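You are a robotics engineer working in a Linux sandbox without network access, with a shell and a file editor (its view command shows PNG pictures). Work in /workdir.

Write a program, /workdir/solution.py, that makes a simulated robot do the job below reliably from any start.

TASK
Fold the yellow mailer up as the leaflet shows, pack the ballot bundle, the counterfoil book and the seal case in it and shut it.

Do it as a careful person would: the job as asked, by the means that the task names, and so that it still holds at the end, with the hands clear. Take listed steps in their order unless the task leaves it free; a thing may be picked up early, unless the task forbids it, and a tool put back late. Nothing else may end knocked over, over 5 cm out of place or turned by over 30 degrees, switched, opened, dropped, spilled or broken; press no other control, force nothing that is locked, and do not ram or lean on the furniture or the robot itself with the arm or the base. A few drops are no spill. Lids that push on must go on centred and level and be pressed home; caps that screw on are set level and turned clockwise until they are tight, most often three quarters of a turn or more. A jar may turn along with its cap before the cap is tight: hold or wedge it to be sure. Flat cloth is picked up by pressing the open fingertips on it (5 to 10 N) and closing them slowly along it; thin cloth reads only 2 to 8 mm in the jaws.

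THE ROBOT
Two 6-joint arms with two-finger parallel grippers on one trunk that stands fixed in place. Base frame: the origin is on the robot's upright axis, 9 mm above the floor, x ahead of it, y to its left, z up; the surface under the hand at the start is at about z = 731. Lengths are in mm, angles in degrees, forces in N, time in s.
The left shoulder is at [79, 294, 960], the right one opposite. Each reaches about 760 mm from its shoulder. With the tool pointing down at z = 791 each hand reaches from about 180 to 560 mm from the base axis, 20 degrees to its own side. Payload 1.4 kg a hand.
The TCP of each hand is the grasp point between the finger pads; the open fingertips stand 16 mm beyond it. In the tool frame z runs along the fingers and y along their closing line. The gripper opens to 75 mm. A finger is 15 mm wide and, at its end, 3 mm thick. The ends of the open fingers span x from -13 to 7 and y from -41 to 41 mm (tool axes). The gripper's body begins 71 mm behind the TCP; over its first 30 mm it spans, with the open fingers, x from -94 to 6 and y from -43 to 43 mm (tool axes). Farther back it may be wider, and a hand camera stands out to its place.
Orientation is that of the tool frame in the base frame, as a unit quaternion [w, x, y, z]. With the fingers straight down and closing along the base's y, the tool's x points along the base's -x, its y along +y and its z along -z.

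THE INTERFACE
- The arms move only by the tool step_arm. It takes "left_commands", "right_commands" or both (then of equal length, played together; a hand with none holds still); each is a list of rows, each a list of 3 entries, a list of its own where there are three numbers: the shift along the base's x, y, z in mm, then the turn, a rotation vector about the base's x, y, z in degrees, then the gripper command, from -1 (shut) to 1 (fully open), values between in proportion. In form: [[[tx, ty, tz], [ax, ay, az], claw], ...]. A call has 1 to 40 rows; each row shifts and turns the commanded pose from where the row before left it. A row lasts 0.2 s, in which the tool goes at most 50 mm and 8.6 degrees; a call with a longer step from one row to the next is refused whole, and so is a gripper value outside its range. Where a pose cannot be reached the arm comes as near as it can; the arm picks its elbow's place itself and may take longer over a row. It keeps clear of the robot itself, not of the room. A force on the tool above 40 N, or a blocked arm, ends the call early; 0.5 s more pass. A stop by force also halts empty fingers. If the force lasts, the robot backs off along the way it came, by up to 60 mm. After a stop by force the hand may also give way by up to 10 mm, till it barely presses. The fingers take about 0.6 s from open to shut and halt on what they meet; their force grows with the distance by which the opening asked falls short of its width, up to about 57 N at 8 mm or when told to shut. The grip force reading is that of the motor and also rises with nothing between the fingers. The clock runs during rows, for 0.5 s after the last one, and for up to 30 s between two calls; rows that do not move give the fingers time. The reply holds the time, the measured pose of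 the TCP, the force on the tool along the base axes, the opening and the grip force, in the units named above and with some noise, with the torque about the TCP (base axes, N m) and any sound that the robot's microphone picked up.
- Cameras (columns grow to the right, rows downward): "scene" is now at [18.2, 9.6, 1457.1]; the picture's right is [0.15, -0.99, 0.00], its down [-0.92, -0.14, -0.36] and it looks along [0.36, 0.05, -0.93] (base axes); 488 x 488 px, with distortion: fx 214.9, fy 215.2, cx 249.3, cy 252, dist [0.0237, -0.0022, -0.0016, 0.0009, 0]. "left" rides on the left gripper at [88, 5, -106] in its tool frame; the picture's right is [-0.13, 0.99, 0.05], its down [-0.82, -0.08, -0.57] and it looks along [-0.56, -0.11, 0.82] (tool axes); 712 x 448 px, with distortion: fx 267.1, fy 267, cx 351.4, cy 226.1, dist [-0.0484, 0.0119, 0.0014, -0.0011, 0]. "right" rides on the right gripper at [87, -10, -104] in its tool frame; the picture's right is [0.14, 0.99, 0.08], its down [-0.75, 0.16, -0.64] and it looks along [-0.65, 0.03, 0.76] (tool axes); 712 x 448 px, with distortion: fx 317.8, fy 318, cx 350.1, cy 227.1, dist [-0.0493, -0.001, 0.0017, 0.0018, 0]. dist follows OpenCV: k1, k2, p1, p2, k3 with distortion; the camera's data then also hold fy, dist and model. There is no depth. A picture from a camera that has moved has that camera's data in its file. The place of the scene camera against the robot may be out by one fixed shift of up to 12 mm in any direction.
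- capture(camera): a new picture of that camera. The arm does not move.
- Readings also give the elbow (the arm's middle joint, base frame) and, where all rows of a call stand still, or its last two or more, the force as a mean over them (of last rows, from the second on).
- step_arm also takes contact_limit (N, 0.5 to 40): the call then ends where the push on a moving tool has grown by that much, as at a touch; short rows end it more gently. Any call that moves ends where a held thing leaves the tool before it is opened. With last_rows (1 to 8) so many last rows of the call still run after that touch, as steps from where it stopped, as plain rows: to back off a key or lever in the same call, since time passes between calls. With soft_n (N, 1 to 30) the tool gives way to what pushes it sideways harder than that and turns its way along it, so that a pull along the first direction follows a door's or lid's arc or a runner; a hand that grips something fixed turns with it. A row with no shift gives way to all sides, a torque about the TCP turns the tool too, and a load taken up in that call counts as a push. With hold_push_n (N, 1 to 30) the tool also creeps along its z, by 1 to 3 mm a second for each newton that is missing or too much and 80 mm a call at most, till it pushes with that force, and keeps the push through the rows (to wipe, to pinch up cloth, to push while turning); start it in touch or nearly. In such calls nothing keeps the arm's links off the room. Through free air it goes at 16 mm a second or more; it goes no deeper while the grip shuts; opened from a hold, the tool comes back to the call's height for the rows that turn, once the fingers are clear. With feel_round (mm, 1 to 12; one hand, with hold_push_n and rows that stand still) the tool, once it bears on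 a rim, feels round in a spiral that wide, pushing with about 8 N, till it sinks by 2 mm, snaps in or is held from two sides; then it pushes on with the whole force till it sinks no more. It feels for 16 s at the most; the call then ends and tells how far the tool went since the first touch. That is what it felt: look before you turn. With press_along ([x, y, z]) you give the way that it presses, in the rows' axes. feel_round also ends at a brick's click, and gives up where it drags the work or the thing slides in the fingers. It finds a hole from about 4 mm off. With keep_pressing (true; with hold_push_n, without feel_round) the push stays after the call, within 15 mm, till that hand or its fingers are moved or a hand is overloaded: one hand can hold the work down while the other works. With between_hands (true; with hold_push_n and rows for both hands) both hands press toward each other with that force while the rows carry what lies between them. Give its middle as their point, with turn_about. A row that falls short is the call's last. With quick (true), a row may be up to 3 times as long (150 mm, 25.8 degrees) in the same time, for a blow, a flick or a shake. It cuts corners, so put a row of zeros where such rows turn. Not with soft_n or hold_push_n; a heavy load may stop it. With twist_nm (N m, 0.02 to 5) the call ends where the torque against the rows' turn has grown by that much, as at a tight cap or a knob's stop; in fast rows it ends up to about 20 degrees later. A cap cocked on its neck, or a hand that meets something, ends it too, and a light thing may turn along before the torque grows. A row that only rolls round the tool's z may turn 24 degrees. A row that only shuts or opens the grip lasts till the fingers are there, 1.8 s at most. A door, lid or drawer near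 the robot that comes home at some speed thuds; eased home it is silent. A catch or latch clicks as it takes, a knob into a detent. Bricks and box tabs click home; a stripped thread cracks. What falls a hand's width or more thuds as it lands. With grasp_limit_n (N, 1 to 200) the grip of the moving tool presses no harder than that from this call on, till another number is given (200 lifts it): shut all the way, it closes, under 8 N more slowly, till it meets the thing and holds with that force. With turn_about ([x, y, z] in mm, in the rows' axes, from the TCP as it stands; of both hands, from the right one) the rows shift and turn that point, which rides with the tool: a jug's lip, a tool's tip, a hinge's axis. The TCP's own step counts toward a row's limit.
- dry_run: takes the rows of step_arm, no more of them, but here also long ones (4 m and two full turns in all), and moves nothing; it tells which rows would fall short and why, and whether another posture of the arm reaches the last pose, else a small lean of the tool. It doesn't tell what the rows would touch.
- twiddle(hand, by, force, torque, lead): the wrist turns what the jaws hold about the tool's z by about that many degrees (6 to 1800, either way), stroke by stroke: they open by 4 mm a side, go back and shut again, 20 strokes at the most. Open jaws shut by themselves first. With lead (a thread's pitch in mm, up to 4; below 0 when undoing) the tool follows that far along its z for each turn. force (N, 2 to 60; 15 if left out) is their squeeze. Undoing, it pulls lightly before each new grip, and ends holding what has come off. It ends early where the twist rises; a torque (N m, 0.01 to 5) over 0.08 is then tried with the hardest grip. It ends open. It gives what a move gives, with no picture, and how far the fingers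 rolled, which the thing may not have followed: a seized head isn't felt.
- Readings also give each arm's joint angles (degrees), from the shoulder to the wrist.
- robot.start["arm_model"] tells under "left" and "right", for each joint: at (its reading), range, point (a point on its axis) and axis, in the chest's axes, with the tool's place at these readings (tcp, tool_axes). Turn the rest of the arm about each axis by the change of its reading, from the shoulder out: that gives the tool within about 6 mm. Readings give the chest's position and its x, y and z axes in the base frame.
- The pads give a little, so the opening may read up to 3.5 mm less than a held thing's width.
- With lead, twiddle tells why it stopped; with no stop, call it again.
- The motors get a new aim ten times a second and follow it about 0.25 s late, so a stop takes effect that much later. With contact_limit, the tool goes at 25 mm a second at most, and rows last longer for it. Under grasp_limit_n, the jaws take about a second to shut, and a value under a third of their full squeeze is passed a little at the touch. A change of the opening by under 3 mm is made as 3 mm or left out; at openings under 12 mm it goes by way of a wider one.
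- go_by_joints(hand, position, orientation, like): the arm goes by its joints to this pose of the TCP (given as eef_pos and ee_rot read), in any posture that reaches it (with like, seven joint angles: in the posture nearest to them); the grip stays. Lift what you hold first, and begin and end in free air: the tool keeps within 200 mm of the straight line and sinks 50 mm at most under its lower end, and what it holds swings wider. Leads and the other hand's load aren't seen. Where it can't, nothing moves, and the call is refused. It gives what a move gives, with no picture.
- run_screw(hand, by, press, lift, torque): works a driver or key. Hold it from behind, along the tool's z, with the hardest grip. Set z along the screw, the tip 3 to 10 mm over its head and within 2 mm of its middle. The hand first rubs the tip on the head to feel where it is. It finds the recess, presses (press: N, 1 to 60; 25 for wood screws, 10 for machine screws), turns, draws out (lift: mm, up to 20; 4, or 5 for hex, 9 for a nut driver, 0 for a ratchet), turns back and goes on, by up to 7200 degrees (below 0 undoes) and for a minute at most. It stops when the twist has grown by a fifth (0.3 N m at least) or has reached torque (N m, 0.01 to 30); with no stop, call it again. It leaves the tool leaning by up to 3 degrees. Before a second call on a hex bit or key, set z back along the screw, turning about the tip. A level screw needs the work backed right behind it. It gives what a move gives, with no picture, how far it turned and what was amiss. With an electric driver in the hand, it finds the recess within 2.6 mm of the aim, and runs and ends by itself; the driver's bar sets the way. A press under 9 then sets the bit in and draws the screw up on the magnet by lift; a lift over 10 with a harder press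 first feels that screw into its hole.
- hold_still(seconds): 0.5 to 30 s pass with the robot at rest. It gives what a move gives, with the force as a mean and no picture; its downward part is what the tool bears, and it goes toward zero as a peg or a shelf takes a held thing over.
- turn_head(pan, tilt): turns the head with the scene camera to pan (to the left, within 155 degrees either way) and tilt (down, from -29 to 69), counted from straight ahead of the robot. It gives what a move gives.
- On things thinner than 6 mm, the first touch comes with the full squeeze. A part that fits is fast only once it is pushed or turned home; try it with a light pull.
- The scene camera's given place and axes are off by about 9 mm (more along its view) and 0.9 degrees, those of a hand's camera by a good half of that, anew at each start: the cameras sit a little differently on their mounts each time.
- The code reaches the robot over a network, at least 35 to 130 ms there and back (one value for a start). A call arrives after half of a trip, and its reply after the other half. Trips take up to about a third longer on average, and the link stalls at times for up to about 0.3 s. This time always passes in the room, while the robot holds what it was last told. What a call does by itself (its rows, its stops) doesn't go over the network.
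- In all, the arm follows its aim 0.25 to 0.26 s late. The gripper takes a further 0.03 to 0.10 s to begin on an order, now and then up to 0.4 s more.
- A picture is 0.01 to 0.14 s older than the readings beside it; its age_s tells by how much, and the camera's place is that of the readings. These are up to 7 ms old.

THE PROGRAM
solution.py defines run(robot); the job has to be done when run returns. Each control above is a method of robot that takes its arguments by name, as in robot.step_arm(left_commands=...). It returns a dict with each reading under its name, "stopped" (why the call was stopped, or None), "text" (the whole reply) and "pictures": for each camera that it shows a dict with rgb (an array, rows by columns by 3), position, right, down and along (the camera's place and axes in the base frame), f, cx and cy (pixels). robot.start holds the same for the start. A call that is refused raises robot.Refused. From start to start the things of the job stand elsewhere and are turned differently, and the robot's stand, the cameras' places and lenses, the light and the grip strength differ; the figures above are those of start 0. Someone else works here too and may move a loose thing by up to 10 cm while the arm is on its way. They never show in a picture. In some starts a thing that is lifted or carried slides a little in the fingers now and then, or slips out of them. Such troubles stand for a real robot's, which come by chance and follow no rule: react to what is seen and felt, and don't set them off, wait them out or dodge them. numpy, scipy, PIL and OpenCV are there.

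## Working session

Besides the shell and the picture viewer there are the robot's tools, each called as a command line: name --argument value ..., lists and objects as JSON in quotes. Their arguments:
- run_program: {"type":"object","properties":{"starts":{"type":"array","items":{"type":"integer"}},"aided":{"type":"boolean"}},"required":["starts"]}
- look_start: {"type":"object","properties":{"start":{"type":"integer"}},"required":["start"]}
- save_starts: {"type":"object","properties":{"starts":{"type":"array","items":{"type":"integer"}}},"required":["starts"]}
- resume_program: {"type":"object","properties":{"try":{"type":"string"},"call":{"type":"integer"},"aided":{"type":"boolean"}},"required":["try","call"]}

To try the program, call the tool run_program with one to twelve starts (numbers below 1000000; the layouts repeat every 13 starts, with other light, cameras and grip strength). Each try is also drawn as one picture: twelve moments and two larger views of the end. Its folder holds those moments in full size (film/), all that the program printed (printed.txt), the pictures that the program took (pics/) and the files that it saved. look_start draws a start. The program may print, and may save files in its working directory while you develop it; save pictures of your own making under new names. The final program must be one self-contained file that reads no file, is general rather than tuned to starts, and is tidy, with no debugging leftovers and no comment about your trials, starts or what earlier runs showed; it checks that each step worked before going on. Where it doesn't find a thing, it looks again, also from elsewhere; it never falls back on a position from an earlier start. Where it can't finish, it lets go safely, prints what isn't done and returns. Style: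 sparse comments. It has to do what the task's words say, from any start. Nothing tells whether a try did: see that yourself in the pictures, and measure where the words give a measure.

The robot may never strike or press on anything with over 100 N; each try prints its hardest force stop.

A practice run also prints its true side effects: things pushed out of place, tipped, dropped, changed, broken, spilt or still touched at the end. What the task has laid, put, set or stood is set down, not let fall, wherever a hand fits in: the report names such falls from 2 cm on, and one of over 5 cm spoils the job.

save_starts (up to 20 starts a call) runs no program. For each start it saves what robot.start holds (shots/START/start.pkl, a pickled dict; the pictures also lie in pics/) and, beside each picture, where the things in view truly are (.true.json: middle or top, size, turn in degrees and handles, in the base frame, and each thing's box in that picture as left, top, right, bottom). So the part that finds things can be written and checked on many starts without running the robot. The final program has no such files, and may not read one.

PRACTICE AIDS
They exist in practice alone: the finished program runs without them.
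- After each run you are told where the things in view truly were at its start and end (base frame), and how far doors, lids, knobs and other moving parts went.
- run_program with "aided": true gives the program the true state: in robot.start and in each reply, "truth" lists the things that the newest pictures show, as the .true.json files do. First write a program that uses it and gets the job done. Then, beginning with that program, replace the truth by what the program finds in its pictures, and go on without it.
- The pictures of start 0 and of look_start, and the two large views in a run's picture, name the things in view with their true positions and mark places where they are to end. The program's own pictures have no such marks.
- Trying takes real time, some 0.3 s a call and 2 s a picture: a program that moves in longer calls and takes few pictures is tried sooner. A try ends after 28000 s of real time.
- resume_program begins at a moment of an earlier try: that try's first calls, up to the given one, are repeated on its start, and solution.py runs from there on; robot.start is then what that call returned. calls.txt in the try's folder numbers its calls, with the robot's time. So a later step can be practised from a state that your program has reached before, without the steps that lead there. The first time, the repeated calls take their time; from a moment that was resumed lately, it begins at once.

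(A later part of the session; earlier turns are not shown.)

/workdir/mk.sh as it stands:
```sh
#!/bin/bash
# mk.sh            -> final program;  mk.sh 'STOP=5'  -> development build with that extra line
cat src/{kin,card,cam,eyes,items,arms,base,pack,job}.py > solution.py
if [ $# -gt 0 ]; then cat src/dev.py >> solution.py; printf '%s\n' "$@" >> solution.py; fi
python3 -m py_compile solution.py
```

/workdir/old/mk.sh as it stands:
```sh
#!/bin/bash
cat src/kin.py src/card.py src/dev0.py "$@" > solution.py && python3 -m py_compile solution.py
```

```bash
cd /workdir && cat src/dev.py; tail -3 solution.py; cat o.sh s.sh
```

```text
# ---- development only ----
import pickle, time, sys, glob, copy, traceback, inspect, hashlib
np.set_printoptions(precision=1, suppress=True, linewidth=200)
_out = []
def say(*a): _out.append(" ".join(f'{x:.1f}' if isinstance(x, float) else str(x) for x in a))
def print(*a): say('!!', *a)
def I(v): return '[' + ' '.join(str(int(round(x))) for x in v) + ']'
TN={'front':'front wall','back':'back wall','lid':'lid','tuck':'tuck flap'}
for _h in SIDE: TN.update({f'{_h} {a}':f'{_h} {b}' for a,b in(('front ear','front ear'),('back ear','back ear'),('outer','outer wall'),('top','wall top'),('inner','inner wall'),('wing','lid wing'))})
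def short(n): return n if n in('lid','tuck') else ''.join(w[0] for w in n.split())
class Spy:
    def __init__(s, robot):
        s.robot, s.start, s.Refused = robot, robot.start, robot.Refused
        s.log = []; s.last = robot.start; s.truth = {}; s.base = 0; s.note('start', {}, robot.start); s.told = {}
    def note(s, name, kw, r):
        if 'left_eef_pos' in r: s.last = {k: v for k, v in r.items() if k not in ('pictures', 'truth')}
        s.now = {t['name'].replace('yellow mailer ', ''): t for t in r.get('truth', [])}; s.truth.update(s.now)
        s.log.append(dict(call=name, kw=kw, reply=r, last=s.last, n=s.base + len(s.log)))
        extra = [l for l in r['text'].split('\n') if l and not l.startswith(('t:', 'left_', 'right_', 'chest', 'head pan', 'left joints allow', 'right joints allow', 'stops so', 'taken'))]
        if extra and name != 'start': say('  >>', s.n, extra)
    @property
    def n(s): return s.base + len(s.log) - 1
    def __getattr__(s, name):
        def f(**kw):
            r = getattr(s.robot, name)(**kw); s.note(name, kw, r); return r
        return f
    def save(s):
        pickle.dump(s.log, open('log.pkl', 'wb')); open('out.txt', 'w').write('\n'.join(_out) + '\n')
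STOP = 99; ONCE = False; SPLIT = 0; PICS = ()
class Quit(Exception): pass
def state(job):
    d = {k: v for k, v in vars(job).items() if k not in ('robot', 'box', 'arms', 'scene') and not callable(v)}
    a = job.arms
    return copy.deepcopy(dict(job=d, box={k: v for k, v in vars(job.box).items() if not callable(v)}, scene=job.scene and vars(job.scene), trend=a.trend, sag=a.sag, command=a.command, aim={h: (x.T, x.grip, x.force) for h, x in a.aim.items()}))
def restore(job, m):
    vars(job).update({k: v for k, v in m['job'].items() if k != 'packed' or v}); vars(job.box).update(m['box']); job.scene = View.__new__(View); vars(job.scene).update(m['scene'])
    a = job.arms; a.sag = m['sag']; a.trend, a.command, a.aim = m['trend'], m['command'], {h: Aim(*x) for h, x in m['aim'].items()}
def run(robot):
    spy = Spy(robot); job = Job(spy); job.gauge = np.eye(4); first = 0; marks = []; t0 = time.time()
    def true_frame():
        m = spy.truth.get('yellow mailer')
        return m and pose(m['centre'], rz(m['yaw'] + 90))
    def box():
        if 'yellow mailer' not in spy.now: return ''
        D = inv(job.box.frame) @ job.gauge @ true_frame(); t = spy.now['yellow mailer']['tilt']
        return f"box{I([*D[:2, 3], heading(D)])}" + (f't{t}' if t > 1 else '')
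    def angles():
        o = []
        for k, n in TN.items():
            if n in spy.now and abs(spy.now[n]['now'] - spy.told.get(k, 0)) > 2.5: spy.told[k] = spy.now[n]['now']; o.append(f'{short(k)}={spy.told[k]:.0f}')
        return ' '.join(o)
    move0 = job.arms.move
    def move(paths, **kw):
        f = next(f for f in inspect.stack(0)[1:] if f.function not in ('go', 'braced', 'travel', 'step', 'move'))
        n = len(next(iter(paths.values())))
        if f.function in (SPLIT or ()) and n > 1:
            for i in range(n):
                move({h: p[i:i + 1] for h, p in paths.items()}, **dict(kw, rest=kw.get('rest', 0) * (i == n - 1)))
                for c in PICS: spy.capture(camera=c)
            return
        try: move0(paths, **kw)
        finally:
            R = job.box.frame[:3, :3]
            spy.log[-1].update(aim={h: (a.T, a.grip, a.force) for h, a in job.arms.aim.items()}, at={h: job.arms.at(h) for h in SIDE}, B=job.box.frame, fn=f.function, hands=list(paths))
            say(' ', spy.n, f.function, *[f"{h[0]}{I(job.here(h).tip)}e{I(job.miss(h))}F{I(spy.last[h + '_ft_force'] @ R * [1, SIDE[h], 1])}g{job.arms.opening(h):.0f}" for h in paths], box(), angles())
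    job.arms.move = move
    follow0 = job.box.follow
    def follow(views, creases=(), *a, **k):
        before = copy.deepcopy(dict(frame=job.box.frame, fold=job.box.fold, errors=job.box.errors, creases=creases, nv=len(views), fast=job.box.fast))
        q = follow0(views, creases, *a, **k); spy.log[-1].setdefault('follow', []).append(dict(before, truth=dict(spy.truth), gauge=job.gauge))
        now = {}
        for e in spy.log[-len(views):]: now.update({t['name'].replace('yellow mailer ', ''): t for t in e['reply'].get('truth', [])})
        spy.now = now; F = job.box.frame
        say(' *', spy.n, f'see {q:.2f}', I([*F[:2, 3], heading(F)]), box(), *[f"{short(k)}={job.box.fold[k]:.0f}/{now.get(n, {}).get('now', np.nan):.0f}" for k, n in TN.items() if k in creases or n in now and abs(now[n]['now'] - job.box.fold[k]) > 4])
        return q
    job.box.follow = follow
    spot0 = job.spot
    def spot(view, name, *a, **k):
        r = spot0(view, name, *a, **k); t = spy.truth.get(name); P = job.items.get(name)
        D = inv(job.gauge @ pose(t['centre'], rz(t['yaw']))) @ P if t and P is not None else np.eye(4)
        say(' *', spy.n, 'spot', view.camera, name, r, P is not None and I([*P[:2, 3], heading(P)]), 'err', I([*D[:2, 3], wrap(2 * heading(D)) / 2]))
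        return r
    job.spot = spot
    if robot.start['t'] > 0:
        for f in sorted(glob.glob('/workdir/runs/*/marks.pkl'))[::-1]:
            hit = [m for m in pickle.load(open(f, 'rb')) if abs(m['t'] - robot.start['t']) < 1.5 and 'pos' in m and norm(vec(*m['pos']) - [*robot.start['left_eef_pos'], *robot.start['right_eef_pos']]) < 1.5]
            if hit: break
        m = hit[0]; restore(job, m); first = m['next']; spy.base = m['call']; spy.truth = dict(m['truth'], **spy.truth)
    if ONCE:
        attempt0 = job.attempt
        def attempt(what, *a, **k):
            if what.startswith(('fold', 'latch', 'pack', 'shut')): k['tries'] = ONCE
            return attempt0(what, *a, **k)
        job.attempt = attempt
    try:
        for i, (what, step) in list(enumerate(job.steps()))[first:STOP]:
            say('--', i, what); step()
            if i in (0, 3) and true_frame() is not None: job.gauge = job.box.frame @ inv(true_frame()); say('gauge', I(job.box.frame[:3, 3] - true_frame()[:3, 3]), job.box.errors['left'], job.box.errors['right'])
            job.arms.reply = spy.hold_still(seconds=0.5)
            marks.append(dict(state(job), t=spy.last['t'], pos=[*spy.last['left_eef_pos'], *spy.last['right_eef_pos']], next=i + 1, call=spy.n, truth=dict(spy.truth)))
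            say('==', i, 'call', spy.n, f"t={spy.last['t']:.0f}")
        say('DONE')
    except Trouble as e:
        say('FAILED', i, what, e)
    except Exception:
        say('FAILED', traceback.format_exc())
    finally:
        spy.told = {}; spy.now = spy.truth; say('END', angles(), 'wall', round(time.time() - t0))
        if 'FAKE' not in globals(): spy.save(); pickle.dump(marks, open('marks.pkl', 'wb'))
        if 'FAKE' not in globals(): spy.save(); pickle.dump(marks, open('marks.pkl', 'wb'))
ONCE=3
STOP=13
#!/bin/bash
# o.sh run [from-step [to-step]] : condensed log
awk -v a=${2:-0} -v b=${3:-99} '/^-- /{s=$2} s>=a && s<=b || /^(FAILED|END|DONE)/' runs/$1/out.txt | grep -v "^  [0-9]* \(${SKIP:-leave\|survey\|calibrate\|pick\|put\|park\|locate\|stroke\|look_around\|pin}\)" | cut -c1-${W:-170}
#!/bin/bash
for d in runs/$1*; do echo "## $d"; grep "^!!\|^FAILED\|^DONE\|>>\|Error" $d/out.txt | grep -v "click, click\|left the tool" | cut -c1-${W:-150} | uniq -c | head -${N:-14}; done
```

```bash
cd /workdir && cat src/kin.py src/card.py src/cam.py
```

```text
"""Folds the yellow mailer, packs the three election items into it and shuts it."""
import re
from contextlib import suppress
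from itertools import product

import cv2
import numpy as np
from scipy import ndimage
from scipy.spatial.transform import Rotation

SIDE = {"left": 1, "right": -1}
DOWN = np.diag([-1.0, 1.0, -1.0])
LIMITS = np.array([[-148, 173], [-88, 118], [2, 175], [-88, 88], [2, 178], [-118, 118]], float)
Q_REF = np.array([0, 0, 90, 90, 90, 0.0])
JOINT_AT = np.array([[60, 300, 919], [80, 300, 960], [80, 300, 1224],
                     [325, 300, 1284], [325, 300, 1210], [325, 300, 1210]], float)
JOINT_AXIS = np.array([[0, 0, -1], [0, 1, 0], [0, 1, 0], [0, 1, 0], [1, 0, 0], [0, 0, 1]], float)
TCP_REF = np.array([281, 300, 1043.7])
TRUNK_EDGE = np.array([163, 0, 850.0])


def vec(*a):
    return np.array(a, float)


def norm(v):
    return np.linalg.norm(v, axis=-1)


def unit(v):
    return np.asarray(v, float) / np.maximum(norm(v), 1e-9)[..., None]


def dot(a, b):
    return np.sum(a * b, -1)


def lookup(x, *rows):
    """Interpolates in a table whose first column is x."""
    rows = np.array(rows, float)
    return [np.interp(x, rows[:, 0], column) for column in rows.T[1:]]


def rot(v):
    return cv2.Rodrigues(np.radians(np.asarray(v, float)))[0]


def rotvec(R):
    return Rotation.from_matrix(R).as_rotvec(degrees=True)


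def rx(a):
    return rot([a, 0, 0])


def ry(a):
    return rot([0, a, 0])


def rz(a):
    return rot([0, 0, a])


def sin(a):
    return np.sin(np.radians(a))


def cos(a):
    return np.cos(np.radians(a))


def atan(y, x):
    return np.degrees(np.arctan2(y, x))


def wrap(a):
    return (a + 180) % 360 - 180


def pose(p=(0, 0, 0), R=None):
    T = np.eye(4)
    T[:3, 3] = p
    if R is not None:
        T[:3, :3] = R
    return T


def heading(T):
    return atan(T[1, 0], T[0, 0])


def inv(T):
    return pose(-T[:3, :3].T @ T[:3, 3], T[:3, :3].T)


def apply(T, pts):
    return np.asarray(pts, float) @ T[:3, :3].T + T[:3, 3]


def about(point, turn):
    R = rot(turn)
    return pose(np.asarray(point, float) - R @ point, R)


def mirrored(T, side=-1):
    M = np.diag([1.0, side, 1.0, 1.0])
    return M @ T @ M


def blend(A, B, s):
    return pose(A[:3, 3] + s * (B[:3, 3] - A[:3, 3]), rot(s * rotvec(B[:3, :3] @ A[:3, :3].T)) @ A[:3, :3])


def twist(A, B):
    """The small move from pose A to pose B, as a shift and a turn about the origin."""
    D = B @ inv(A)
    return np.r_[D[:3, 3], D[2, 1], D[0, 2], D[1, 0]]


def reading(reply, hand):
    w, x, y, z = reply[hand + "_ee_rot"]
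    return pose(reply[hand + "_eef_pos"], Rotation.from_quat([x, y, z, w]).as_matrix())


def links(q):
    frames, T = [], np.eye(4)
    for at, axis, a in zip(JOINT_AT, JOINT_AXIS, q - Q_REF):
        T = T @ about(at, axis * a)
        frames.append(T)
    return frames


def forward(q, side):
    return mirrored(links(q)[-1] @ pose(TCP_REF, DOWN), side)


def inverse(T, side):
    """Joint angles for a tool pose, and how many degrees they keep from their ends."""
    T = mirrored(T, side)
    w = apply(T, [-44, 0, -166.3]) - [60, 300, 960]
    turn = atan(w[1], w[0])
    M = rz(-turn) @ T[:3, :3] @ DOWN
    pitch, swing, roll = atan(M[0, 2], M[2, 2]), atan(-M[1, 2], np.hypot(M[1, 0], M[1, 1])), atan(M[1, 0], M[1, 1])
    r, z = np.hypot(w[0], w[1]) - 20 + 74 * sin(pitch), w[2] + 74 * cos(pitch)
    fore, span = np.hypot(245, 60), np.hypot(r, z)
    bend = np.degrees(np.arccos(np.clip((span ** 2 - 264 ** 2 - fore ** 2) / (2 * 264 * fore), -1, 1)))
    q2 = atan(r, z) - atan(fore * sin(bend), 264 + fore * cos(bend))
    q3 = bend + atan(60, 245)
    q = vec(-turn, q2, q3, pitch + 180 - q2 - q3, 90 + swing, roll)
    return q, min(np.min(q - LIMITS[:, 0]), np.min(LIMITS[:, 1] - q), 264 + fore - span)


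def jacobian(q, side, point):
    """Millimetres that a point of the hand goes for each radian of each joint."""
    flip = vec(1, side, 1)
    return np.array([np.cross(T[:3, :3] @ axis, point * flip - apply(T, at)) * flip
                     for T, at, axis in zip(links(q), JOINT_AT, JOINT_AXIS)]).T


def bulk(q, side, opening):
    """Balls (centre, radius) that fill the gripper, and those that fill the rest of the arm."""
    gripper = [(x, y, -85, 33) for x in (-20, -70) for y in (-25, 25)]
    for z, out, radius, xs in ((12, 2, 6, (0,)), (3, 4, 7, (1, -9)), (-7, 6, 9, (0, -14)), (-19, 8, 11, (-2, -16, -30)),
                               (-35, 11, 15, (-4, -26, -48)), (-56, 14, 22, (-8, -44, -80))):
        gripper += [(x, s * (opening / 2 + out), z, radius) for x in xs for s in (1, -1)]
    wrist = [(-44, 0, z, 38) for z in range(-240, -100, 30)] + [(-90, 0, -166, 42), (95, 0, -118, 30)]
    balls = np.array(gripper + wrist + [(x, 0, -117, 15) for x in (10, 30, 50, 70)], float)
    balls[:, :3] = apply(forward(q, side), balls[:, :3])
    joints = [apply(T, at) * [1, side, 1] for T, at in zip(links(q), JOINT_AT)]
    arm = [(*p, 68) for a, b in zip(joints[1:3], joints[2:4]) for p in np.linspace(a, b, 7)]
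    return balls[:len(gripper)], np.vstack([balls[len(gripper):], arm])


def blank():
    """The mailer's panels: parent, point and axis of the crease, and outline when flat.

    The box frame lies in the middle of the bottom, with x toward the lid and y to the left."""
    def whole(half):
        return half + [(u, -v) for u, v in half[::-1]]

    panels = {"bottom": (None, None, None, whole([(-66.5, 108.3), (66.5, 108.3)]))}
    for name, parent, u, half in (
            ("front", "bottom", -66.5, [(-128.6, 3), (-132, 8), (-139.1, 10.5), (-139.1, 105), (-66.5, 105)]),
            ("back", "bottom", 66.5, [(66.5, 105), (139.3, 105)]),
            ("lid", "back", 139.3, [(139.3, 96.7), (268.7, 96.7)]),
            ("tuck", "lid", 268.7, [(268.7, 92.5), (318, 92), (330, 85), (335.4, 73)])):
        panels[name] = (parent, vec(u, 0, 0), vec(0, -np.sign(u), 0), whole(half))
    ear = [(69.5, 105), (71, 167), (121.3, 167), (134.7, 142), (137.2, 105)]
    for hand, side in SIDE.items():
        for name, parent, outline in (
                ("front ear", "front", [(-u, v) for u, v in ear[::-1]]),
                ("back ear", "back", ear),
                ("outer", "bottom", [(-67.9, 108.3), (-67.9, 181.3), (67.9, 181.3), (67.9, 108.3)]),
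                ("top", hand + " outer", [(-65, 181.3), (-63.8, 188.2), (63.8, 188.2), (65, 181.3)]),
                ("inner", hand + " top", [(-63.8, 188.2), (-60.8, 258.7), (60.8, 258.7), (63.8, 188.2)]),
                ("wing", "lid", [(142, 96.7), (145.2, 113), (154.8, 128), (167.5, 140.5), (181.3, 151),
                                 (196.5, 160.7), (239.7, 160.7), (262.3, 96.7)])):
            panels[f"{hand} {name}"] = (parent, vec(0, side * outline[0][1], 0), vec(side, 0, 0),
                                        [(u, side * v) for u, v in outline[::side]])
    return {k: (p, at, axis, np.c_[outline, np.zeros(len(outline))]) for k, (p, at, axis, outline) in panels.items()}


PANELS = blank()
NAMES = list(PANELS)
CREASES = NAMES[1:]


def hangs_on(name, crease):
    return name == crease or (name is not None and hangs_on(PANELS[name][0], crease))


def panel_map():
    """The flat blank as a picture of panel numbers, one pixel to the millimetre."""
    cells = np.full((700, 700), 255, np.uint8)
    for number, (*_, outline) in enumerate(PANELS.values()):
        cv2.fillPoly(cells, [np.round(outline[:, :2] + 350).astype(np.int32)], number)
    return cells


def rim_points():
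    """Rows of panel number, place, outward direction and whether the point lies on a crease."""
    rows = []
    for number, (*_, outline) in enumerate(PANELS.values()):
        turning = np.sign(cv2.contourArea(outline[:, :2].astype(np.float32), True))
        for a, b in zip(outline, np.roll(outline, -1, 0)):
            out, count = turning * unit(np.cross(b - a, [0, 0, 1])), int(norm(b - a) / 5)
            for k in range(count if count > 1 else 0):
                p = a + (b - a) * (k + 0.5) / count
                crease = any(NAMES[number] in (name, parent) and norm(np.cross(p - at, axis)) < 0.1
                             for name, (parent, at, axis, _) in PANELS.items() if parent)
                if not (abs(p[1]) > 258 and 18 < abs(p[0]) < 50):
                    rows.append((number, *p, *out, crease))
    return np.array(rows)


CARRIES = np.array([[hangs_on(name, crease) for name in NAMES] for crease in CREASES])
PANEL_MAP = panel_map()
RIM = rim_points()


def folded(frame, angles):
    """Where each panel is, as the move that takes it there from the flat blank."""
    places = {"bottom": frame}
    for name, (parent, at, axis, _) in PANELS.items():
        if parent:
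            places[name] = places[parent] @ about(at, axis * angles[name])
    return np.array(list(places.values()))


def cast(places, eye, rays):
    """How far along each ray each panel is met."""
    back = np.linalg.inv(places)
    start, way = back[:, :3, :3] @ eye + back[:, :3, 3], rays @ back[:, :3, :3].transpose(0, 2, 1)
    far = -start[:, 2:] / (way[..., 2] + 1e-9)
    cell = np.clip(start[:, None, :2] + far[..., None] * way[..., :2] + 350.5, 0, 699).astype(int)
    hit = (PANEL_MAP[cell[..., 1], cell[..., 0]] == np.arange(len(places))[:, None]) & (far > 0)
    return np.where(hit, far, np.inf)


def yellowness(rgb):
    return (rgb[..., 1] - rgb[..., 2]) / (rgb[..., 1] + rgb[..., 2] + 20)


class View:
    """A picture with its lens, its place and the parts of the robot that stand in it."""

    def __init__(self, camera, picture, reply):
        self.camera = camera
        self.rgb = cv2.GaussianBlur(np.asarray(picture["rgb"], np.float32), (0, 0), 0.7)
        self.f = vec(picture["f"], picture.get("fy", picture["f"]))
        self.centre = vec(picture["cx"], picture["cy"])
        self.dist = np.array(picture.get("dist", np.zeros(5)), float)
        u, _, vt = np.linalg.svd(np.array([picture["right"], picture["down"], picture["along"]], float).T)
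        self.mount = pose(picture["position"], u @ vt)
        self.joints = {hand: inverse(reading(reply, hand), side)[0] for hand, side in SIDE.items()}
        self.opening = {hand: reply[hand + "_opening"] for hand in SIDE}
        self.play = np.zeros(6)
        if camera in SIDE:
            self.mount = inv(reading(reply, camera)) @ self.mount

    def on_mount(self, errors):
        return pose(errors[6:9]) @ self.mount @ pose(R=rot(errors[9:12]))

    def placed(self, errors):
        """The camera's pose, given six joint offsets, the shift and turn of its mount and the shoulder's shift."""
        if self.camera not in SIDE:
            return self.on_mount(errors)
        tool = forward(self.joints[self.camera] + errors[:6] + self.play, SIDE[self.camera])
        return pose(errors[12:]) @ tool @ self.on_mount(errors)

    def settle(self, errors):
        self.T = self.placed(errors[self.camera])
        self.eye = self.T[:3, 3]
        parts = []
        for hand, side in SIDE.items():
            own = hand == self.camera
            gripper, arm = bulk(self.joints[hand] + errors[hand][:6] + own * self.play, side, self.opening[hand])
            parts.append(np.vstack([gripper] if own else [gripper, arm]) + [*errors[hand][12:], 0])
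        self.balls = np.vstack(parts)

    def project(self, points, T=None):
        p = apply(inv(self.T if T is None else T), points)
        z = np.maximum(p[..., 2], 1.0)
        x, y = p[..., 0] / z, p[..., 1] / z
        r = np.minimum(x * x + y * y, 3.5)
        k1, k2, p1, p2, k3 = self.dist
        return np.stack([x * k + 2 * p1 * x * y + p2 * (r + 2 * x * x),
                         y * k + p1 * (r + 2 * y * y) + 2 * p2 * x * y], -1) * self.f + self.centre

    def sample(self, pixels):
        return cv2.remap(self.rgb, pixels.astype(np.float32), None, cv2.INTER_LINEAR, borderMode=cv2.BORDER_REPLICATE)

    def sees(self, points):
        """Which points are in the picture and not behind the robot."""
        pixels, centres, radii = self.project(points), self.balls[:, :3] - self.eye, self.balls[:, 3] + 3
        along = unit(points - self.eye) @ centres.T
        hidden = (dot(centres, centres) - along ** 2 < radii ** 2) & (along > 0)
        hidden &= along - radii < norm(points - self.eye)[..., None]
        past_trunk = np.cross(points - self.eye, TRUNK_EDGE - self.eye)[..., 1] > 0
        return ((pixels > 3) & (pixels < vec(*self.rgb.shape[1::-1]) - 4)).all(-1) & ~hidden.any(-1) & (
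            past_trunk | (self.eye[0] > TRUNK_EDGE[0]))


class Edges:
    """The edges of the mailer that a view should show, and how strongly it shows an edge beside each."""

    def __init__(self, view, places, reach, panels=None):
        rim = RIM if panels is None else RIM[panels[RIM[:, 0].astype(int)]]
        panel, crease = rim[:, 0].astype(int), rim[:, 7] > 0
        R, each = places[panel, :3, :3], np.arange(len(rim))
        point, out, face = dot(R, rim[:, None, 1:4]) + places[panel, :3, 3], dot(R, rim[:, None, 4:7]), R[..., 2]
        normal = unit(np.cross(np.cross(out, face), point - view.eye))
        normal *= np.where(dot(normal, out) < 0, -1, 1)[:, None]
        within = cast(places, view.eye, point - 1.5 * out - view.eye)
        within[panel, each] = np.inf
        point += normal * 1.5 * np.where(crease, 1, abs(dot(normal, face)))[:, None]
        pixel = view.project(point)
        step = view.project(point + normal) - pixel
        scale = np.maximum(norm(step), 1e-3)
        beyond = cast(places, view.eye, point + normal * (2 + 1.5 / scale)[:, None] - view.eye)
        free, gap = np.isinf(beyond.min(0)), (beyond.min(0) - 1) * norm(point - view.eye)
        behind = places[beyond.argmin(0)]
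        level = (abs(dot(behind[:, :3, 2], face)) > 0.97) & (abs(dot(behind[:, :3, 2], point - behind[:, :3, 3])) < 4)
        keep = (within.min(0) > 0.998) & (free | ~level & (crease | (gap > -3))) & view.sees(point)
        self.panel, self.point, self.normal, self.free, self.scale = (a[keep] for a in (panel, point, normal, free, scale))
        self.length = np.minimum(norm(np.cross(np.cross(out, face), unit(point - view.eye)))[keep] * self.scale * 2, 1)
        self.offset = self.strength = np.zeros(0)
        if keep.any():
            self.search(view, pixel[keep], unit(step[keep]), np.clip(reach * self.scale, 1.5, 50))

    def search(self, view, pixel, way, reach):
        offsets = np.arange(-np.ceil(reach.max()) - 2.5, np.ceil(reach.max()) + 2.6, 0.5)
        rgb = view.sample(pixel[:, None] + way[:, None] * offsets[:, None])
        inner, outer, offsets, each = rgb[:, :-8], rgb[:, 8:], offsets[4:-4], np.arange(len(pixel))
        contrast = norm(rgb[:, 2:-6] - rgb[:, 6:-2]) / (np.maximum(norm(inner), norm(outer)) + 20)
        drop = yellowness(inner) - yellowness(outer) * np.minimum((norm(outer) + 20) / (norm(inner) + 20), 1)
        gate = np.where(self.free[:, None], drop - 0.02, yellowness(outer) - 0.17)
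        gate = np.clip(np.minimum(gate, yellowness(inner) - 0.2) / 0.06, 0, 1)
        strength = gate * contrast / (contrast + np.where(self.free, 0.08, 0.06)[:, None])
        peak = (contrast[:, 1:-1] >= contrast[:, :-2]) & (contrast[:, 1:-1] >= contrast[:, 2:])
        near = np.exp(-0.5 * (offsets[1:-1] / reach[:, None]) ** 2) * (abs(offsets[1:-1]) <= reach[:, None])
        merit = strength[:, 1:-1] * near * peak
        k = merit.argmax(1) + 1
        a, b, c = (contrast[each, k + i] for i in (-1, 0, 1))
        self.offset = (offsets[k] + np.clip(0.25 * (a - c) / np.minimum(a - 2 * b + c, -1e-6), -0.5, 0.5)) / self.scale
        self.strength = merit.max(1)
```

```bash
cd /workdir && cat src/eyes.py src/items.py
```

```text
CAMERAS = ("left", "right", "scene")
PLAY = vec(0.15, 0.1, 0.1, 0.12, 0.12, 0.12)
APEX = vec(6, 39.5, 16.5)
CELL = 4.0
GRID = np.stack(np.meshgrid(np.arange(40, 1000, CELL), np.arange(-760, 761, CELL), indexing="ij"), -1)


def cell_of(points):
    return np.round((np.asarray(points)[..., :2] - GRID[0, 0]) / CELL).astype(np.int32)


def cover(polygons):
    """The cells of the table's grid that lie under these polygons."""
    cells = np.zeros(GRID.shape[:2], np.uint8)
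    for polygon in polygons:
        cv2.fillPoly(cells, [np.ascontiguousarray(cell_of(polygon)[:, ::-1])], 1)
    return cells > 0


def shadow(frame, angles, eye=vec(0, 0, 1e6)):
    """The cells of the table that the mailer hides from an eye."""
    corners = [apply(T, panel[3]) for T, panel in zip(folded(frame, angles), PANELS.values())]
    return cover([eye + (c - eye) * (frame[2, 3] - eye[2]) / (c[:, 2:] - eye[2]) for c in corners])


class Tracker:
    """Fits the mailer's pose and folds to pictures, and with them the errors of arms and cameras."""

    def __init__(self, table):
        self.errors = {camera: np.zeros(15) for camera in CAMERAS}
        self.frame = pose([400, 0, table + 1.5])
        self.fold, self.fast = dict.fromkeys(CREASES, 0.0), set()
        hand = np.r_[np.repeat([0.45, 2, 4.5, 0.35], 3), 8, 3, 2]
        self.known = np.diag(1 / np.r_[hand, hand, np.repeat([1, 1, 9, 0.6, 1], 3), 15] ** 2)

    def nudge(self, views, step):
        for i, camera in enumerate(CAMERAS):
            self.errors[camera] = self.errors[camera] + step[15 * i:15 * i + 15]
        self.frame = pose(self.frame[:3, 3] + step[[46, 47, 45]], rz(heading(self.frame) + step[48]))
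        self.fold = {name: self.fold[name] + change for name, change in zip(CREASES, step[49:])}
        for i, view in enumerate(views):
            view.play = view.play + step[65 + 6 * i:71 + 6 * i]
            view.settle(self.errors)

    def fit(self, views, reaches, loose=(), learn=False, panels=None):
        """Least squares over 45 camera errors, the height, place and heading, 16 creases and each view's play."""
        slack = [0.05 if name in self.fast else 30 if name in loose else 3 if abs(self.fold[name]) > 6 else 0.7
                 for name in CREASES]
        prior = np.diag(1 / np.r_[np.full(46, 1e-3), 50, 50, 20, slack, np.tile(PLAY, len(views))] ** 2)
        if learn:
            prior[:46, :46] = self.known
        moved = np.concatenate([np.zeros(65)] + [view.play for view in views])
        for reach in reaches:
            normal, right = prior.copy(), -prior @ moved
            places = folded(self.frame, self.fold)
            axes = [(self.frame[:3, 3], vec(0, 0, 1))]
            axes += [(apply(T, at), T[:3, :3] @ axis) for T, (_, at, axis, _) in list(zip(places, PANELS.values()))[1:]]
            turns = np.radians([np.r_[np.cross(at, axis), axis] for at, axis in axes]).T
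            for i, view in enumerate(views):
                edges, first = Edges(view, places, reach, panels), 15 * CAMERAS.index(view.camera)
                lever = np.c_[edges.normal, np.cross(edges.point, edges.normal)]
                shifts = [twist(view.T, view.placed(self.errors[view.camera] + e)) for e in np.eye(15) * 1e-3]
                J = np.zeros((len(lever), len(prior)))
                J[:, first:first + 15] = -1e3 * lever @ np.transpose(shifts)
                J[:, 65 + 6 * i:71 + 6 * i] = J[:, first:first + 6]
                J[:, [46, 47, 45]] = edges.normal
                J[:, 48:65] = lever @ turns
                J[:, 49:65] *= CARRIES[:, edges.panel].T
                noise = np.sqrt(0.6 + (0.3 / edges.scale) ** 2 + (reach / 8) ** 2)
                weight = edges.length * edges.strength ** 2 * np.where(edges.free, 1, 0.5 if reach < 9 else 0)
                weight /= (2.5 * noise) ** 2 + edges.offset ** 2
                normal += J.T @ (J * weight[:, None])
                right += J.T @ (weight * edges.offset)
            step = np.linalg.solve(normal, right)
            moved += step
            self.nudge(views, step)
        if learn:
            self.known = np.linalg.inv(np.linalg.inv(normal)[:46, :46])

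    def fit_fingertips(self, views):
        """Ties a hand camera to its open fingertips, the apexes of what stays dark in all of its views."""
        view, light = views[0], np.max([v.rgb[..., :2].mean(-1) for v in views], 0).astype(np.uint8)
        for side in (1, -1):
            errors, first, tip = self.errors[view.camera], 15 * CAMERAS.index(view.camera), APEX * [1, side, 1]
            guess, *beside = [view.project(tip, view.on_mount(errors + e)) for e in np.eye(16, 15, -1) * 1e-3]
            patch = cv2.resize(cv2.getRectSubPix(light, (41, 41), guess), None, fx=4, fy=4)
            blobs = ndimage.label(patch < cv2.threshold(patch, 0, 1, cv2.THRESH_OTSU)[0])[0]
            rows, columns = np.nonzero(np.isin(blobs, blobs[-1]) & (blobs > 0))
            if len(rows) < 200:
                continue
            miss = vec(columns[rows < rows.min() + 6].mean() + 0.5, rows.min()) / 4 - 20.5
            if norm(miss) < 12:
                J = np.zeros((2, 46))
                J[:, first:first + 15] = 1e3 * (beside - guess).T
                self.known += J.T @ J / 0.25
                self.nudge([], np.r_[np.linalg.solve(self.known, J.T @ miss / 0.25), np.zeros(19)])

    def agreement(self, view, reach=3):
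        """The share of the mailer's outline that the view shows where it should be."""
        edges = Edges(view, folded(self.frame, self.fold), reach)
        length = edges.length * edges.free
        return (length @ (edges.strength > 0.3) + 2) / (length.sum() + 3)

    def support(self, views, crease, angle):
        """How well the views bear out the edges of all that hangs on a crease."""
        places, total = folded(self.frame, {**self.fold, crease: angle}), 0.0
        for view in views:
            edges = Edges(view, places, 3, CARRIES[CREASES.index(crease)])
            total += edges.length @ (edges.strength - 0.3)
        return total

    def follow(self, views, creases=()):
        """Updates the pose, measures these creases anew and tells how well the result fits."""
        steady = ~CARRIES[[CREASES.index(crease) for crease in creases]].any(0)
        self.fit(views, (25, 15, 8, 5), panels=steady)
        for crease in (name for name, fixed in zip(NAMES, steady) if not fixed and name not in self.fast):
            angle = max(np.arange(-45, 150 if crease == "tuck" else 126, 3.0), key=lambda a: self.support(views, crease, a))
            if crease in creases or self.support(views, crease, angle) > max(self.support(views, crease, self.fold[crease]), 0) + 8:
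                self.fold[crease] = angle
        self.fit(views, (10, 6, 4, 3, 3), creases)
        return np.mean([self.agreement(view) for view in views])

    def search(self, view):
        """Finds the mailer anywhere on the table, folded as it was last seen."""
        points = np.dstack([GRID, np.full(GRID.shape[:2], self.frame[2, 3])])
        rgb = view.sample(view.project(points))
        yellow = np.clip(np.minimum(rgb[..., 0], rgb[..., 1]) - rgb[..., 2], 0, None)
        best = -np.inf
        for turn in range(-180, 180, 5):
            frame = pose([*np.clip(self.frame[:2, 3], [400, -300], [600, 300]), self.frame[2, 3]], rz(turn))
            shape = shadow(frame, self.fold, view.eye).astype(np.float32)
            shape -= cv2.GaussianBlur(shape, (0, 0), 6)
            row, column = cell_of(frame[:3, 3]).tolist()
            match = cv2.filter2D(yellow, -1, shape / norm(shape.ravel()), anchor=(column, row),
                                 borderType=cv2.BORDER_CONSTANT)
            if match.max() > best:
                best, found = match.max(), pose(points.reshape(-1, 3)[match.argmax()], rz(turn))
        self.frame = found


ITEMS = {"ballot bundle": vec(90, 54), "counterfoil book": vec(90, 46), "seal case": vec(75, 48)}


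def from_above(view, height):
    """The logarithm of a view's colours on the table's grid, and the cells that it sees."""
    points = np.dstack([GRID, np.full(GRID.shape[:2], height)])
    ahead = (points - view.eye) @ view.T[:3, 2] > 20
    return np.log(view.sample(view.project(points)) + 12), view.sees(points) & ahead


def distance(cells):
    return CELL * ndimage.distance_transform_edt(~cells) if cells.any() else np.full(cells.shape, 1e3)


def hull(cells):
    return cover([cv2.convexHull(GRID[cells].astype(np.float32))[:, 0]] if cells.any() else [])


def map_table(view, frame, angles):
    """The cells of the table top, and those of large pale things on it, such as the leaflet."""
    colour, seen = from_above(view, frame[2, 3])
    colour, mailer = cv2.GaussianBlur(colour, (0, 0), 1.2), distance(shadow(frame, angles))
    around = seen & (abs(mailer - 40) < 20) & (GRID[..., 0] > frame[0, 3])
    tint = colour - np.median(colour[around], 0)
    even = seen & (norm(np.dstack(np.gradient(colour, axis=(0, 1)))) < 0.04)
    even &= (np.ptp(tint, axis=-1) < 0.16) & (abs(tint.mean(-1) + 0.15) < 0.5)
    patches = ndimage.label(ndimage.binary_opening(ndimage.median_filter(even, 3), iterations=3))[0]
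    top = hull(np.isin(patches, patches[around]) & (patches > 0))
    pale = (tint[..., 2] > 0.3) & (tint[..., 1] > 0.2) & (mailer > 10) & (distance(top) < 100)
    patches, count = ndimage.label(pale & (GRID[..., 0] > 450))
    large = [hull(top & (patches == k)) for k in range(1, count + 1) if (top & (patches == k)).sum() > 1000]
    return top, np.any(large + [top & False], 0)


def find_item(view, name, table, where, bare, favour):
    """The pose of the patch that has an item's size and colour, and how clearly it stands out."""
    colour, seen = from_above(view, table + 12)
    where = where & seen
    if not (where & bare).any():
        return None, 0
    ground = np.median(colour[where & bare], 0)
    window = ndimage.find_objects((distance(where) < 70).astype(int))[0]
    colour, where = colour[window], where[window]
    lettering = np.maximum(abs(colour - cv2.medianBlur(colour, 5))[..., 1] - 0.08, 0)
    red, green, blue = np.moveaxis(cv2.morphologyEx(colour, cv2.MORPH_CLOSE, np.ones((3, 3))) - ground, -1, 0)
    odd = {"ballot bundle": np.maximum(3 * (red - 1.5 * green + 0.5 * blue), blue), "counterfoil book": blue,
           "seal case": np.maximum(2.5 * (red - green), blue - 0.2)}[name]
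    odd = np.tanh(np.maximum(odd, -0.15) + 2 * lettering)
    scores = []
    for turn in range(0, 180, 15):
        u, v = np.moveaxis((GRID[:35, :35] - GRID[17, 17]) @ rz(turn)[:2, :2], -1, 0)
        ends, sides = abs(u) - ITEMS[name][0] / 2, abs(v) - ITEMS[name][1] / 2
        out = np.maximum(ends, sides)
        masks = [out < -4] + [(abs(out - 11) < 5) & (edge > 0) & (s * along > 0)
                              for edge, along in ((ends, u), (sides, v)) for s in (1, -1)]
        inside, *beside = [cv2.filter2D(odd, -1, mask / mask.sum()) for mask in masks]
        red, green, blue = np.moveaxis(cv2.filter2D(colour, -1, (out < -8) / (out < -8).sum()), -1, 0)
        pink, reddish = red - 1.5 * green + 0.5 * blue - 0.14, red - green - 0.46
        fits = {"ballot bundle": np.minimum(pink, -reddish), "counterfoil book": -pink, "seal case": reddish}[name]
        scores.append((inside - (np.max(beside, 0) + np.mean(beside, 0)) / 2) * np.clip(0.6 + fits / 0.1, 0, 1))
    score = (np.max(scores, 0) + favour[window]) * where
    return trace_item(view, ITEMS[name], [*GRID[window].reshape(-1, 2)[score.argmax()], table]), score.max()


def trace_item(view, size, near):
    """The pose near a place at which an item's edges run best along those in the view."""
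    patch = np.stack(np.meshgrid(np.arange(-80, 81.0), np.arange(-60, 61.0), 16, indexing="ij"), -1)[:, :, 0]
    best = -1
    for turn in range(0, 180, 3):
        T, score = pose(near, rz(turn)), 0
        eye = apply(inv(T), view.eye)
        picture = cv2.GaussianBlur(view.sample(view.project(apply(T, patch))) ** 0.5, (0, 0), 1.5)
        for axis, window in enumerate([(int(size[1]), 1), (1, int(size[0]))]):
            strength = (1 + axis) * norm(cv2.blur(np.gradient(picture, axis=axis), window)) ** 0.5
            for s in (1, -1):
                flank = max(s * eye[axis] - size[axis] / 2, 0) * 16 / eye[2]
                score += sum(np.roll(strength, -s * round(size[axis] / 2 + extra), axis) for extra in (0, flank))
        score -= score.max() * (norm(patch[..., :2]) / 42) ** 4
        if score.max() > best:
            best, found = score.max(), T @ pose(patch.reshape(-1, 3)[score.argmax()] * [1, 1, 0])
    return found
```

```bash
cd /workdir && ./mk.sh 'ONCE=3' 'STOP=13' && for s in 104 105 109; do grep '== 1[012]' runs/098_start$s/out.txt; done
```

```text
== 10 call 216 t=416
== 11 call 256 t=512
== 12 call 291 t=573
== 10 call 258 t=463
== 11 call 310 t=575
== 12 call 344 t=633
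== 10 call 252 t=469
== 11 call 292 t=562
== 12 call 324 t=618
```

resume_program --try "098_start104" --call 216 --aided true

```text
start 104: the program ran to its end; ended at 583 s after 78 calls; force stops 0; side effects: none; picture: runs/101_start104/film.png
truly, at the start (base frame, mm): yellow mailer middle [376.0, -18.0, 750.0], turned -98.0 degrees; ballot bundle middle [529.0, 333.0, 756.0], turned 98.0 degrees; yellow mailer inside top [380.0, -18.0, 751.0], turned -98.0 degrees; counterfoil book middle [549.0, -268.0, 756.0], turned 46.0 degrees; seal case middle [283.0, 393.0, 756.0], turned 85.0 degrees; yellow mailer left front ear middle [294.0, 130.0, 750.0], turned to -0.0 degrees (shut 90.0, open 0.0); yellow mailer left wall top middle [401.0, 166.0, 750.0], turned to 0.0 degrees (shut 90.0, open 0.0); yellow mailer left outer wall middle [396.0, 126.0, 750.0], turned to 0.0 degrees (shut 90.0, open 0.0); yellow mailer left inner wall middle [406.0, 205.0, 750.0], turned to 0.0 degrees (shut 90.0, open 0.0); yellow mailer right inner wall middle [347.0, -240.0, 750.0], turned to 0.0 degrees (shut 90.0, open 0.0); yellow mailer front wall middle [275.0, -4.0, 750.0], turned to 0.0 degrees (shut 90.0, open 0.0); yellow mailer right wall top middle [352.0, -201.0, 750.0], turned to 0.0 degrees (shut 90.0, open 0.0); yellow mailer left back ear middle [495.0, 103.0, 750.0], turned to 0.0 degrees (shut 90.0, open 0.0); yellow mailer right outer wall middle [357.0, -161.0, 750.0], turned to -0.0 degrees (shut 90.0, open 0.0); yellow mailer right front ear middle [258.0, -138.0, 750.0], turned to -0.0 degrees (shut 90.0, open 0.0); yellow mailer right back ear middle [459.0, -165.0, 750.0], turned to -0.0 degrees (shut 90.0, open 0.0)
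truly, at the end (base frame, mm): yellow mailer middle [419.0, 2.0, 750.0], turned -89.0 degrees; ballot bundle middle [526.0, 363.0, 756.0], turned -172.0 degrees; yellow mailer inside top [423.0, 2.0, 751.0], turned -89.0 degrees; counterfoil book middle [549.0, -268.0, 756.0], turned 46.0 degrees; seal case middle [283.0, 393.0, 756.0], turned 85.0 degrees; yellow mailer left wall top middle [417.0, 107.0, 823.0], turned to 88.8 degrees (shut 90.0, open 0.0); yellow mailer left front ear middle [380.0, 106.0, 785.0], turned to 89.6 degrees (shut 90.0, open 0.0); yellow mailer right wall top middle [422.0, -103.0, 823.0], turned to 91.0 degrees (shut 90.0, open 0.0); yellow mailer left lid wing middle [476.0, 126.0, 888.0], turned to 18.7 degrees (shut 90.0, open 0.0); yellow mailer right front ear middle [385.0, -104.0, 785.0], turned to 89.6 degrees (shut 90.0, open 0.0); yellow mailer left outer wall middle [417.0, 110.0, 786.0], turned to 89.6 degrees (shut 90.0, open 0.0); yellow mailer left inner wall middle [417.0, 103.0, 787.0], turned to 90.6 degrees (shut 90.0, open 0.0); yellow mailer right outer wall middle [422.0, -107.0, 786.0], turned to 89.6 degrees (shut 90.0, open 0.0); yellow mailer right lid wing middle [490.0, -121.0, 888.0], turned to 1.3 degrees (shut 90.0, open 0.0); yellow mailer right inner wall middle [422.0, -99.0, 787.0], turned to 88.5 degrees (shut 90.0, open 0.0); yellow mailer left back ear middle [454.0, 108.0, 785.0], turned to 89.6 degrees (shut 90.0, open 0.0)
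truly, parts that move: yellow mailer left front ear turns from 90 (shut) to 0 (open) degrees: -0 at the start, -73.6 to 172 on the way, 89.6 at the end; yellow mailer left wall top turns from 90 (shut) to 0 (open) degrees: 0 at the start, -0.1 to 91.1 on the way, 88.8 at the end; yellow mailer left outer wall turns from 90 (shut) to 0 (open) degrees: 0 at the start, 0 to 90.4 on the way, 89.6 at the end; yellow mailer left inner wall turns from 90 (shut) to 0 (open) degrees: 0 at the start, 0 to 111.2 on the way, 90.6 at the end; yellow mailer right inner wall turns from 90 (shut) to 0 (open) degrees: 0 at the start, 0 to 109.4 on the way, 88.5 at the end; yellow mailer front wall turns from 90 (shut) to 0 (open) degrees: 0 at the start, 0 to 160.1 on the way, 89.1 at the end; yellow mailer right wall top turns from 90 (shut) to 0 (open) degrees: 0 at the start, -0.3 to 97.2 on the way, 91 at the end; yellow mailer left back ear turns from 90 (shut) to 0 (open) degrees: 0 at the start, -29.4 to 154 on the way, 89.6 at the end
```

resume_program --try "098_start105" --call 258 --aided true

```text
start 105: the program ran to its end; ended at 679 s after 108 calls; force stops 0; side effects: none; picture: runs/102_start105/film.png
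truly, at the start (base frame, mm): yellow mailer middle [393.0, -127.0, 745.0], turned -87.0 degrees; ballot bundle middle [598.0, 215.0, 752.0], turned 31.0 degrees; yellow mailer inside top [397.0, -127.0, 747.0], turned -87.0 degrees; counterfoil book middle [619.0, 84.0, 752.0], turned -165.0 degrees; seal case middle [498.0, -422.0, 752.0], turned -43.0 degrees; yellow mailer right front ear middle [298.0, -267.0, 745.0], turned to -0.0 degrees (shut 90.0, open 0.0); yellow mailer right outer wall middle [400.0, -272.0, 745.0], turned to -0.0 degrees (shut 90.0, open 0.0); yellow mailer front wall middle [290.0, -132.0, 745.0], turned to 0.0 degrees (shut 90.0, open 0.0); yellow mailer right wall top middle [402.0, -312.0, 745.0], turned to 0.0 degrees (shut 90.0, open 0.0); yellow mailer right inner wall middle [404.0, -351.0, 745.0], turned to 0.0 degrees (shut 90.0, open 0.0); yellow mailer right back ear middle [501.0, -257.0, 745.0], turned to 0.0 degrees (shut 90.0, open 0.0); yellow mailer back wall middle [496.0, -122.0, 745.0], turned to -0.0 degrees (shut 90.0, open 0.0); yellow mailer left front ear middle [285.0, 3.0, 745.0], turned to -0.0 degrees (shut 90.0, open 0.0); yellow mailer left outer wall middle [386.0, 18.0, 745.0], turned to 0.0 degrees (shut 90.0, open 0.0); yellow mailer right lid wing middle [604.0, -242.0, 745.0], turned to 0.0 degrees (shut 90.0, open 0.0); yellow mailer left back ear middle [488.0, 13.0, 745.0], turned to 0.0 degrees (shut 90.0, open 0.0)
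truly, at the end (base frame, mm): yellow mailer middle [418.0, 3.0, 745.0], turned -89.0 degrees; ballot bundle middle [600.0, 363.0, 752.0], turned 7.0 degrees; yellow mailer inside top [422.0, 3.0, 747.0], turned -89.0 degrees; counterfoil book middle [511.0, 424.0, 752.0], turned -163.0 degrees; seal case middle [498.0, -422.0, 752.0], turned -43.0 degrees; yellow mailer left wall top middle [416.0, 108.0, 819.0], turned to 85.5 degrees (shut 90.0, open 0.0); yellow mailer right wall top middle [419.0, -103.0, 818.0], turned to 91.6 degrees (shut 90.0, open 0.0); yellow mailer left lid wing middle [475.0, 126.0, 884.0], turned to 19.1 degrees (shut 90.0, open 0.0); yellow mailer left front ear middle [379.0, 107.0, 781.0], turned to 89.6 degrees (shut 90.0, open 0.0); yellow mailer right front ear middle [382.0, -103.0, 781.0], turned to 89.6 degrees (shut 90.0, open 0.0); yellow mailer left outer wall middle [416.0, 111.0, 782.0], turned to 89.6 degrees (shut 90.0, open 0.0); yellow mailer right outer wall middle [419.0, -106.0, 782.0], turned to 89.6 degrees (shut 90.0, open 0.0); yellow mailer left inner wall middle [416.0, 104.0, 783.0], turned to 93.9 degrees (shut 90.0, open 0.0); yellow mailer right lid wing middle [487.0, -121.0, 884.0], turned to 1.3 degrees (shut 90.0, open 0.0); yellow mailer right inner wall middle [419.0, -99.0, 782.0], turned to 87.8 degrees (shut 90.0, open 0.0); yellow mailer left back ear middle [453.0, 108.0, 781.0], turned to 89.6 degrees (shut 90.0, open 0.0)
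truly, parts that move: yellow mailer right front ear turns from 90 (shut) to 0 (open) degrees: -0 at the start, -70.1 to 171.9 on the way, 89.6 at the end; yellow mailer right outer wall turns from 90 (shut) to 0 (open) degrees: -0 at the start, -0 to 90.3 on the way, 89.6 at the end; yellow mailer front wall turns from 90 (shut) to 0 (open) degrees: 0 at the start, 0 to 159 on the way, 89.1 at the end; yellow mailer right wall top turns from 90 (shut) to 0 (open) degrees: 0 at the start, -0.3 to 95.7 on the way, 91.6 at the end; yellow mailer right inner wall turns from 90 (shut) to 0 (open) degrees: 0 at the start, 0 to 109.3 on the way, 87.8 at the end; yellow mailer right back ear turns from 90 (shut) to 0 (open) degrees: 0 at the start, -28.4 to 164.6 on the way, 89.6 at the end; yellow mailer back wall turns from 90 (shut) to 0 (open) degrees: -0 at the start, -0.8 to 149.1 on the way, 89 at the end; yellow mailer left front ear turns from 90 (shut) to 0 (open) degrees: -0 at the start, -70.1 to 172 on the way, 89.6 at the end
```

resume_program --try "098_start109" --call 252 --aided true

```text
start 109: the program ran to its end; ended at 813 s after 168 calls; force stops 1, the hardest at 40 N; side effects: none; picture: runs/103_start109/film.png
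truly, at the start (base frame, mm): yellow mailer middle [403.0, -46.0, 740.0], turned -87.0 degrees; ballot bundle middle [501.0, 243.0, 746.0], turned -57.0 degrees; yellow mailer inside top [407.0, -45.0, 741.0], turned -87.0 degrees; counterfoil book middle [681.0, 256.0, 746.0], turned 109.0 degrees; seal case middle [340.0, -484.0, 746.0], turned 71.0 degrees; yellow mailer right front ear middle [308.0, -186.0, 740.0], turned to -0.0 degrees (shut 90.0, open 0.0); yellow mailer right outer wall middle [410.0, -190.0, 740.0], turned to 0.0 degrees (shut 90.0, open 0.0); yellow mailer front wall middle [300.0, -51.0, 740.0], turned to 0.0 degrees (shut 90.0, open 0.0); yellow mailer right wall top middle [412.0, -230.0, 740.0], turned to 0.0 degrees (shut 90.0, open 0.0); yellow mailer right inner wall middle [414.0, -270.0, 740.0], turned to 0.0 degrees (shut 90.0, open 0.0); yellow mailer right back ear middle [511.0, -175.0, 740.0], turned to 0.0 degrees (shut 90.0, open 0.0); yellow mailer back wall middle [506.0, -40.0, 740.0], turned to -0.0 degrees (shut 90.0, open 0.0); yellow mailer left front ear middle [295.0, 84.0, 740.0], turned to -0.0 degrees (shut 90.0, open 0.0); yellow mailer left outer wall middle [396.0, 99.0, 740.0], turned to 0.0 degrees (shut 90.0, open 0.0); yellow mailer left inner wall middle [392.0, 178.0, 740.0], turned to 0.0 degrees (shut 90.0, open 0.0); yellow mailer right lid wing middle [614.0, -160.0, 740.0], turned to 0.0 degrees (shut 90.0, open 0.0)
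truly, at the end (base frame, mm): yellow mailer middle [419.0, 7.0, 740.0], turned -89.0 degrees; ballot bundle middle [658.0, 383.0, 746.0], turned 8.0 degrees; yellow mailer inside top [423.0, 7.0, 741.0], turned -89.0 degrees; counterfoil book middle [540.0, 372.0, 746.0], turned -173.0 degrees; seal case middle [340.0, -484.0, 746.0], turned 71.0 degrees; yellow mailer left wall top middle [417.0, 112.0, 813.0], turned to 90.2 degrees (shut 90.0, open 0.0); yellow mailer right wall top middle [421.0, -99.0, 813.0], turned to 90.2 degrees (shut 90.0, open 0.0); yellow mailer left lid wing middle [476.0, 131.0, 879.0], turned to 16.9 degrees (shut 90.0, open 0.0); yellow mailer left front ear middle [380.0, 111.0, 776.0], turned to 89.6 degrees (shut 90.0, open 0.0); yellow mailer right front ear middle [385.0, -99.0, 776.0], turned to 89.6 degrees (shut 90.0, open 0.0); yellow mailer right lid wing middle [489.0, -116.0, 879.0], turned to 1.3 degrees (shut 90.0, open 0.0); yellow mailer left outer wall middle [417.0, 115.0, 777.0], turned to 89.6 degrees (shut 90.0, open 0.0); yellow mailer right outer wall middle [421.0, -102.0, 777.0], turned to 89.6 degrees (shut 90.0, open 0.0); yellow mailer left inner wall middle [417.0, 108.0, 777.0], turned to 89.2 degrees (shut 90.0, open 0.0); yellow mailer right inner wall middle [421.0, -95.0, 777.0], turned to 89.2 degrees (shut 90.0, open 0.0); yellow mailer left back ear middle [454.0, 113.0, 776.0], turned to 89.6 degrees (shut 90.0, open 0.0)
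truly, parts that move: yellow mailer right front ear turns from 90 (shut) to 0 (open) degrees: -0 at the start, -72.5 to 172 on the way, 89.6 at the end; yellow mailer right outer wall turns from 90 (shut) to 0 (open) degrees: 0 at the start, 0 to 90.3 on the way, 89.6 at the end; yellow mailer front wall turns from 90 (shut) to 0 (open) degrees: 0 at the start, 0 to 159.8 on the way, 89.2 at the end; yellow mailer right wall top turns from 90 (shut) to 0 (open) degrees: 0 at the start, -0.3 to 92.6 on the way, 90.2 at the end; yellow mailer right inner wall turns from 90 (shut) to 0 (open) degrees: 0 at the start, 0 to 109.4 on the way, 89.2 at the end; yellow mailer right back ear turns from 90 (shut) to 0 (open) degrees: 0 at the start, -28.7 to 167.4 on the way, 89.6 at the end; yellow mailer back wall turns from 90 (shut) to 0 (open) degrees: -0 at the start, -1 to 149.3 on the way, 89.1 at the end; yellow mailer left front ear turns from 90 (shut) to 0 (open) degrees: -0 at the start, -72.5 to 172 on the way, 89.6 at the end
```

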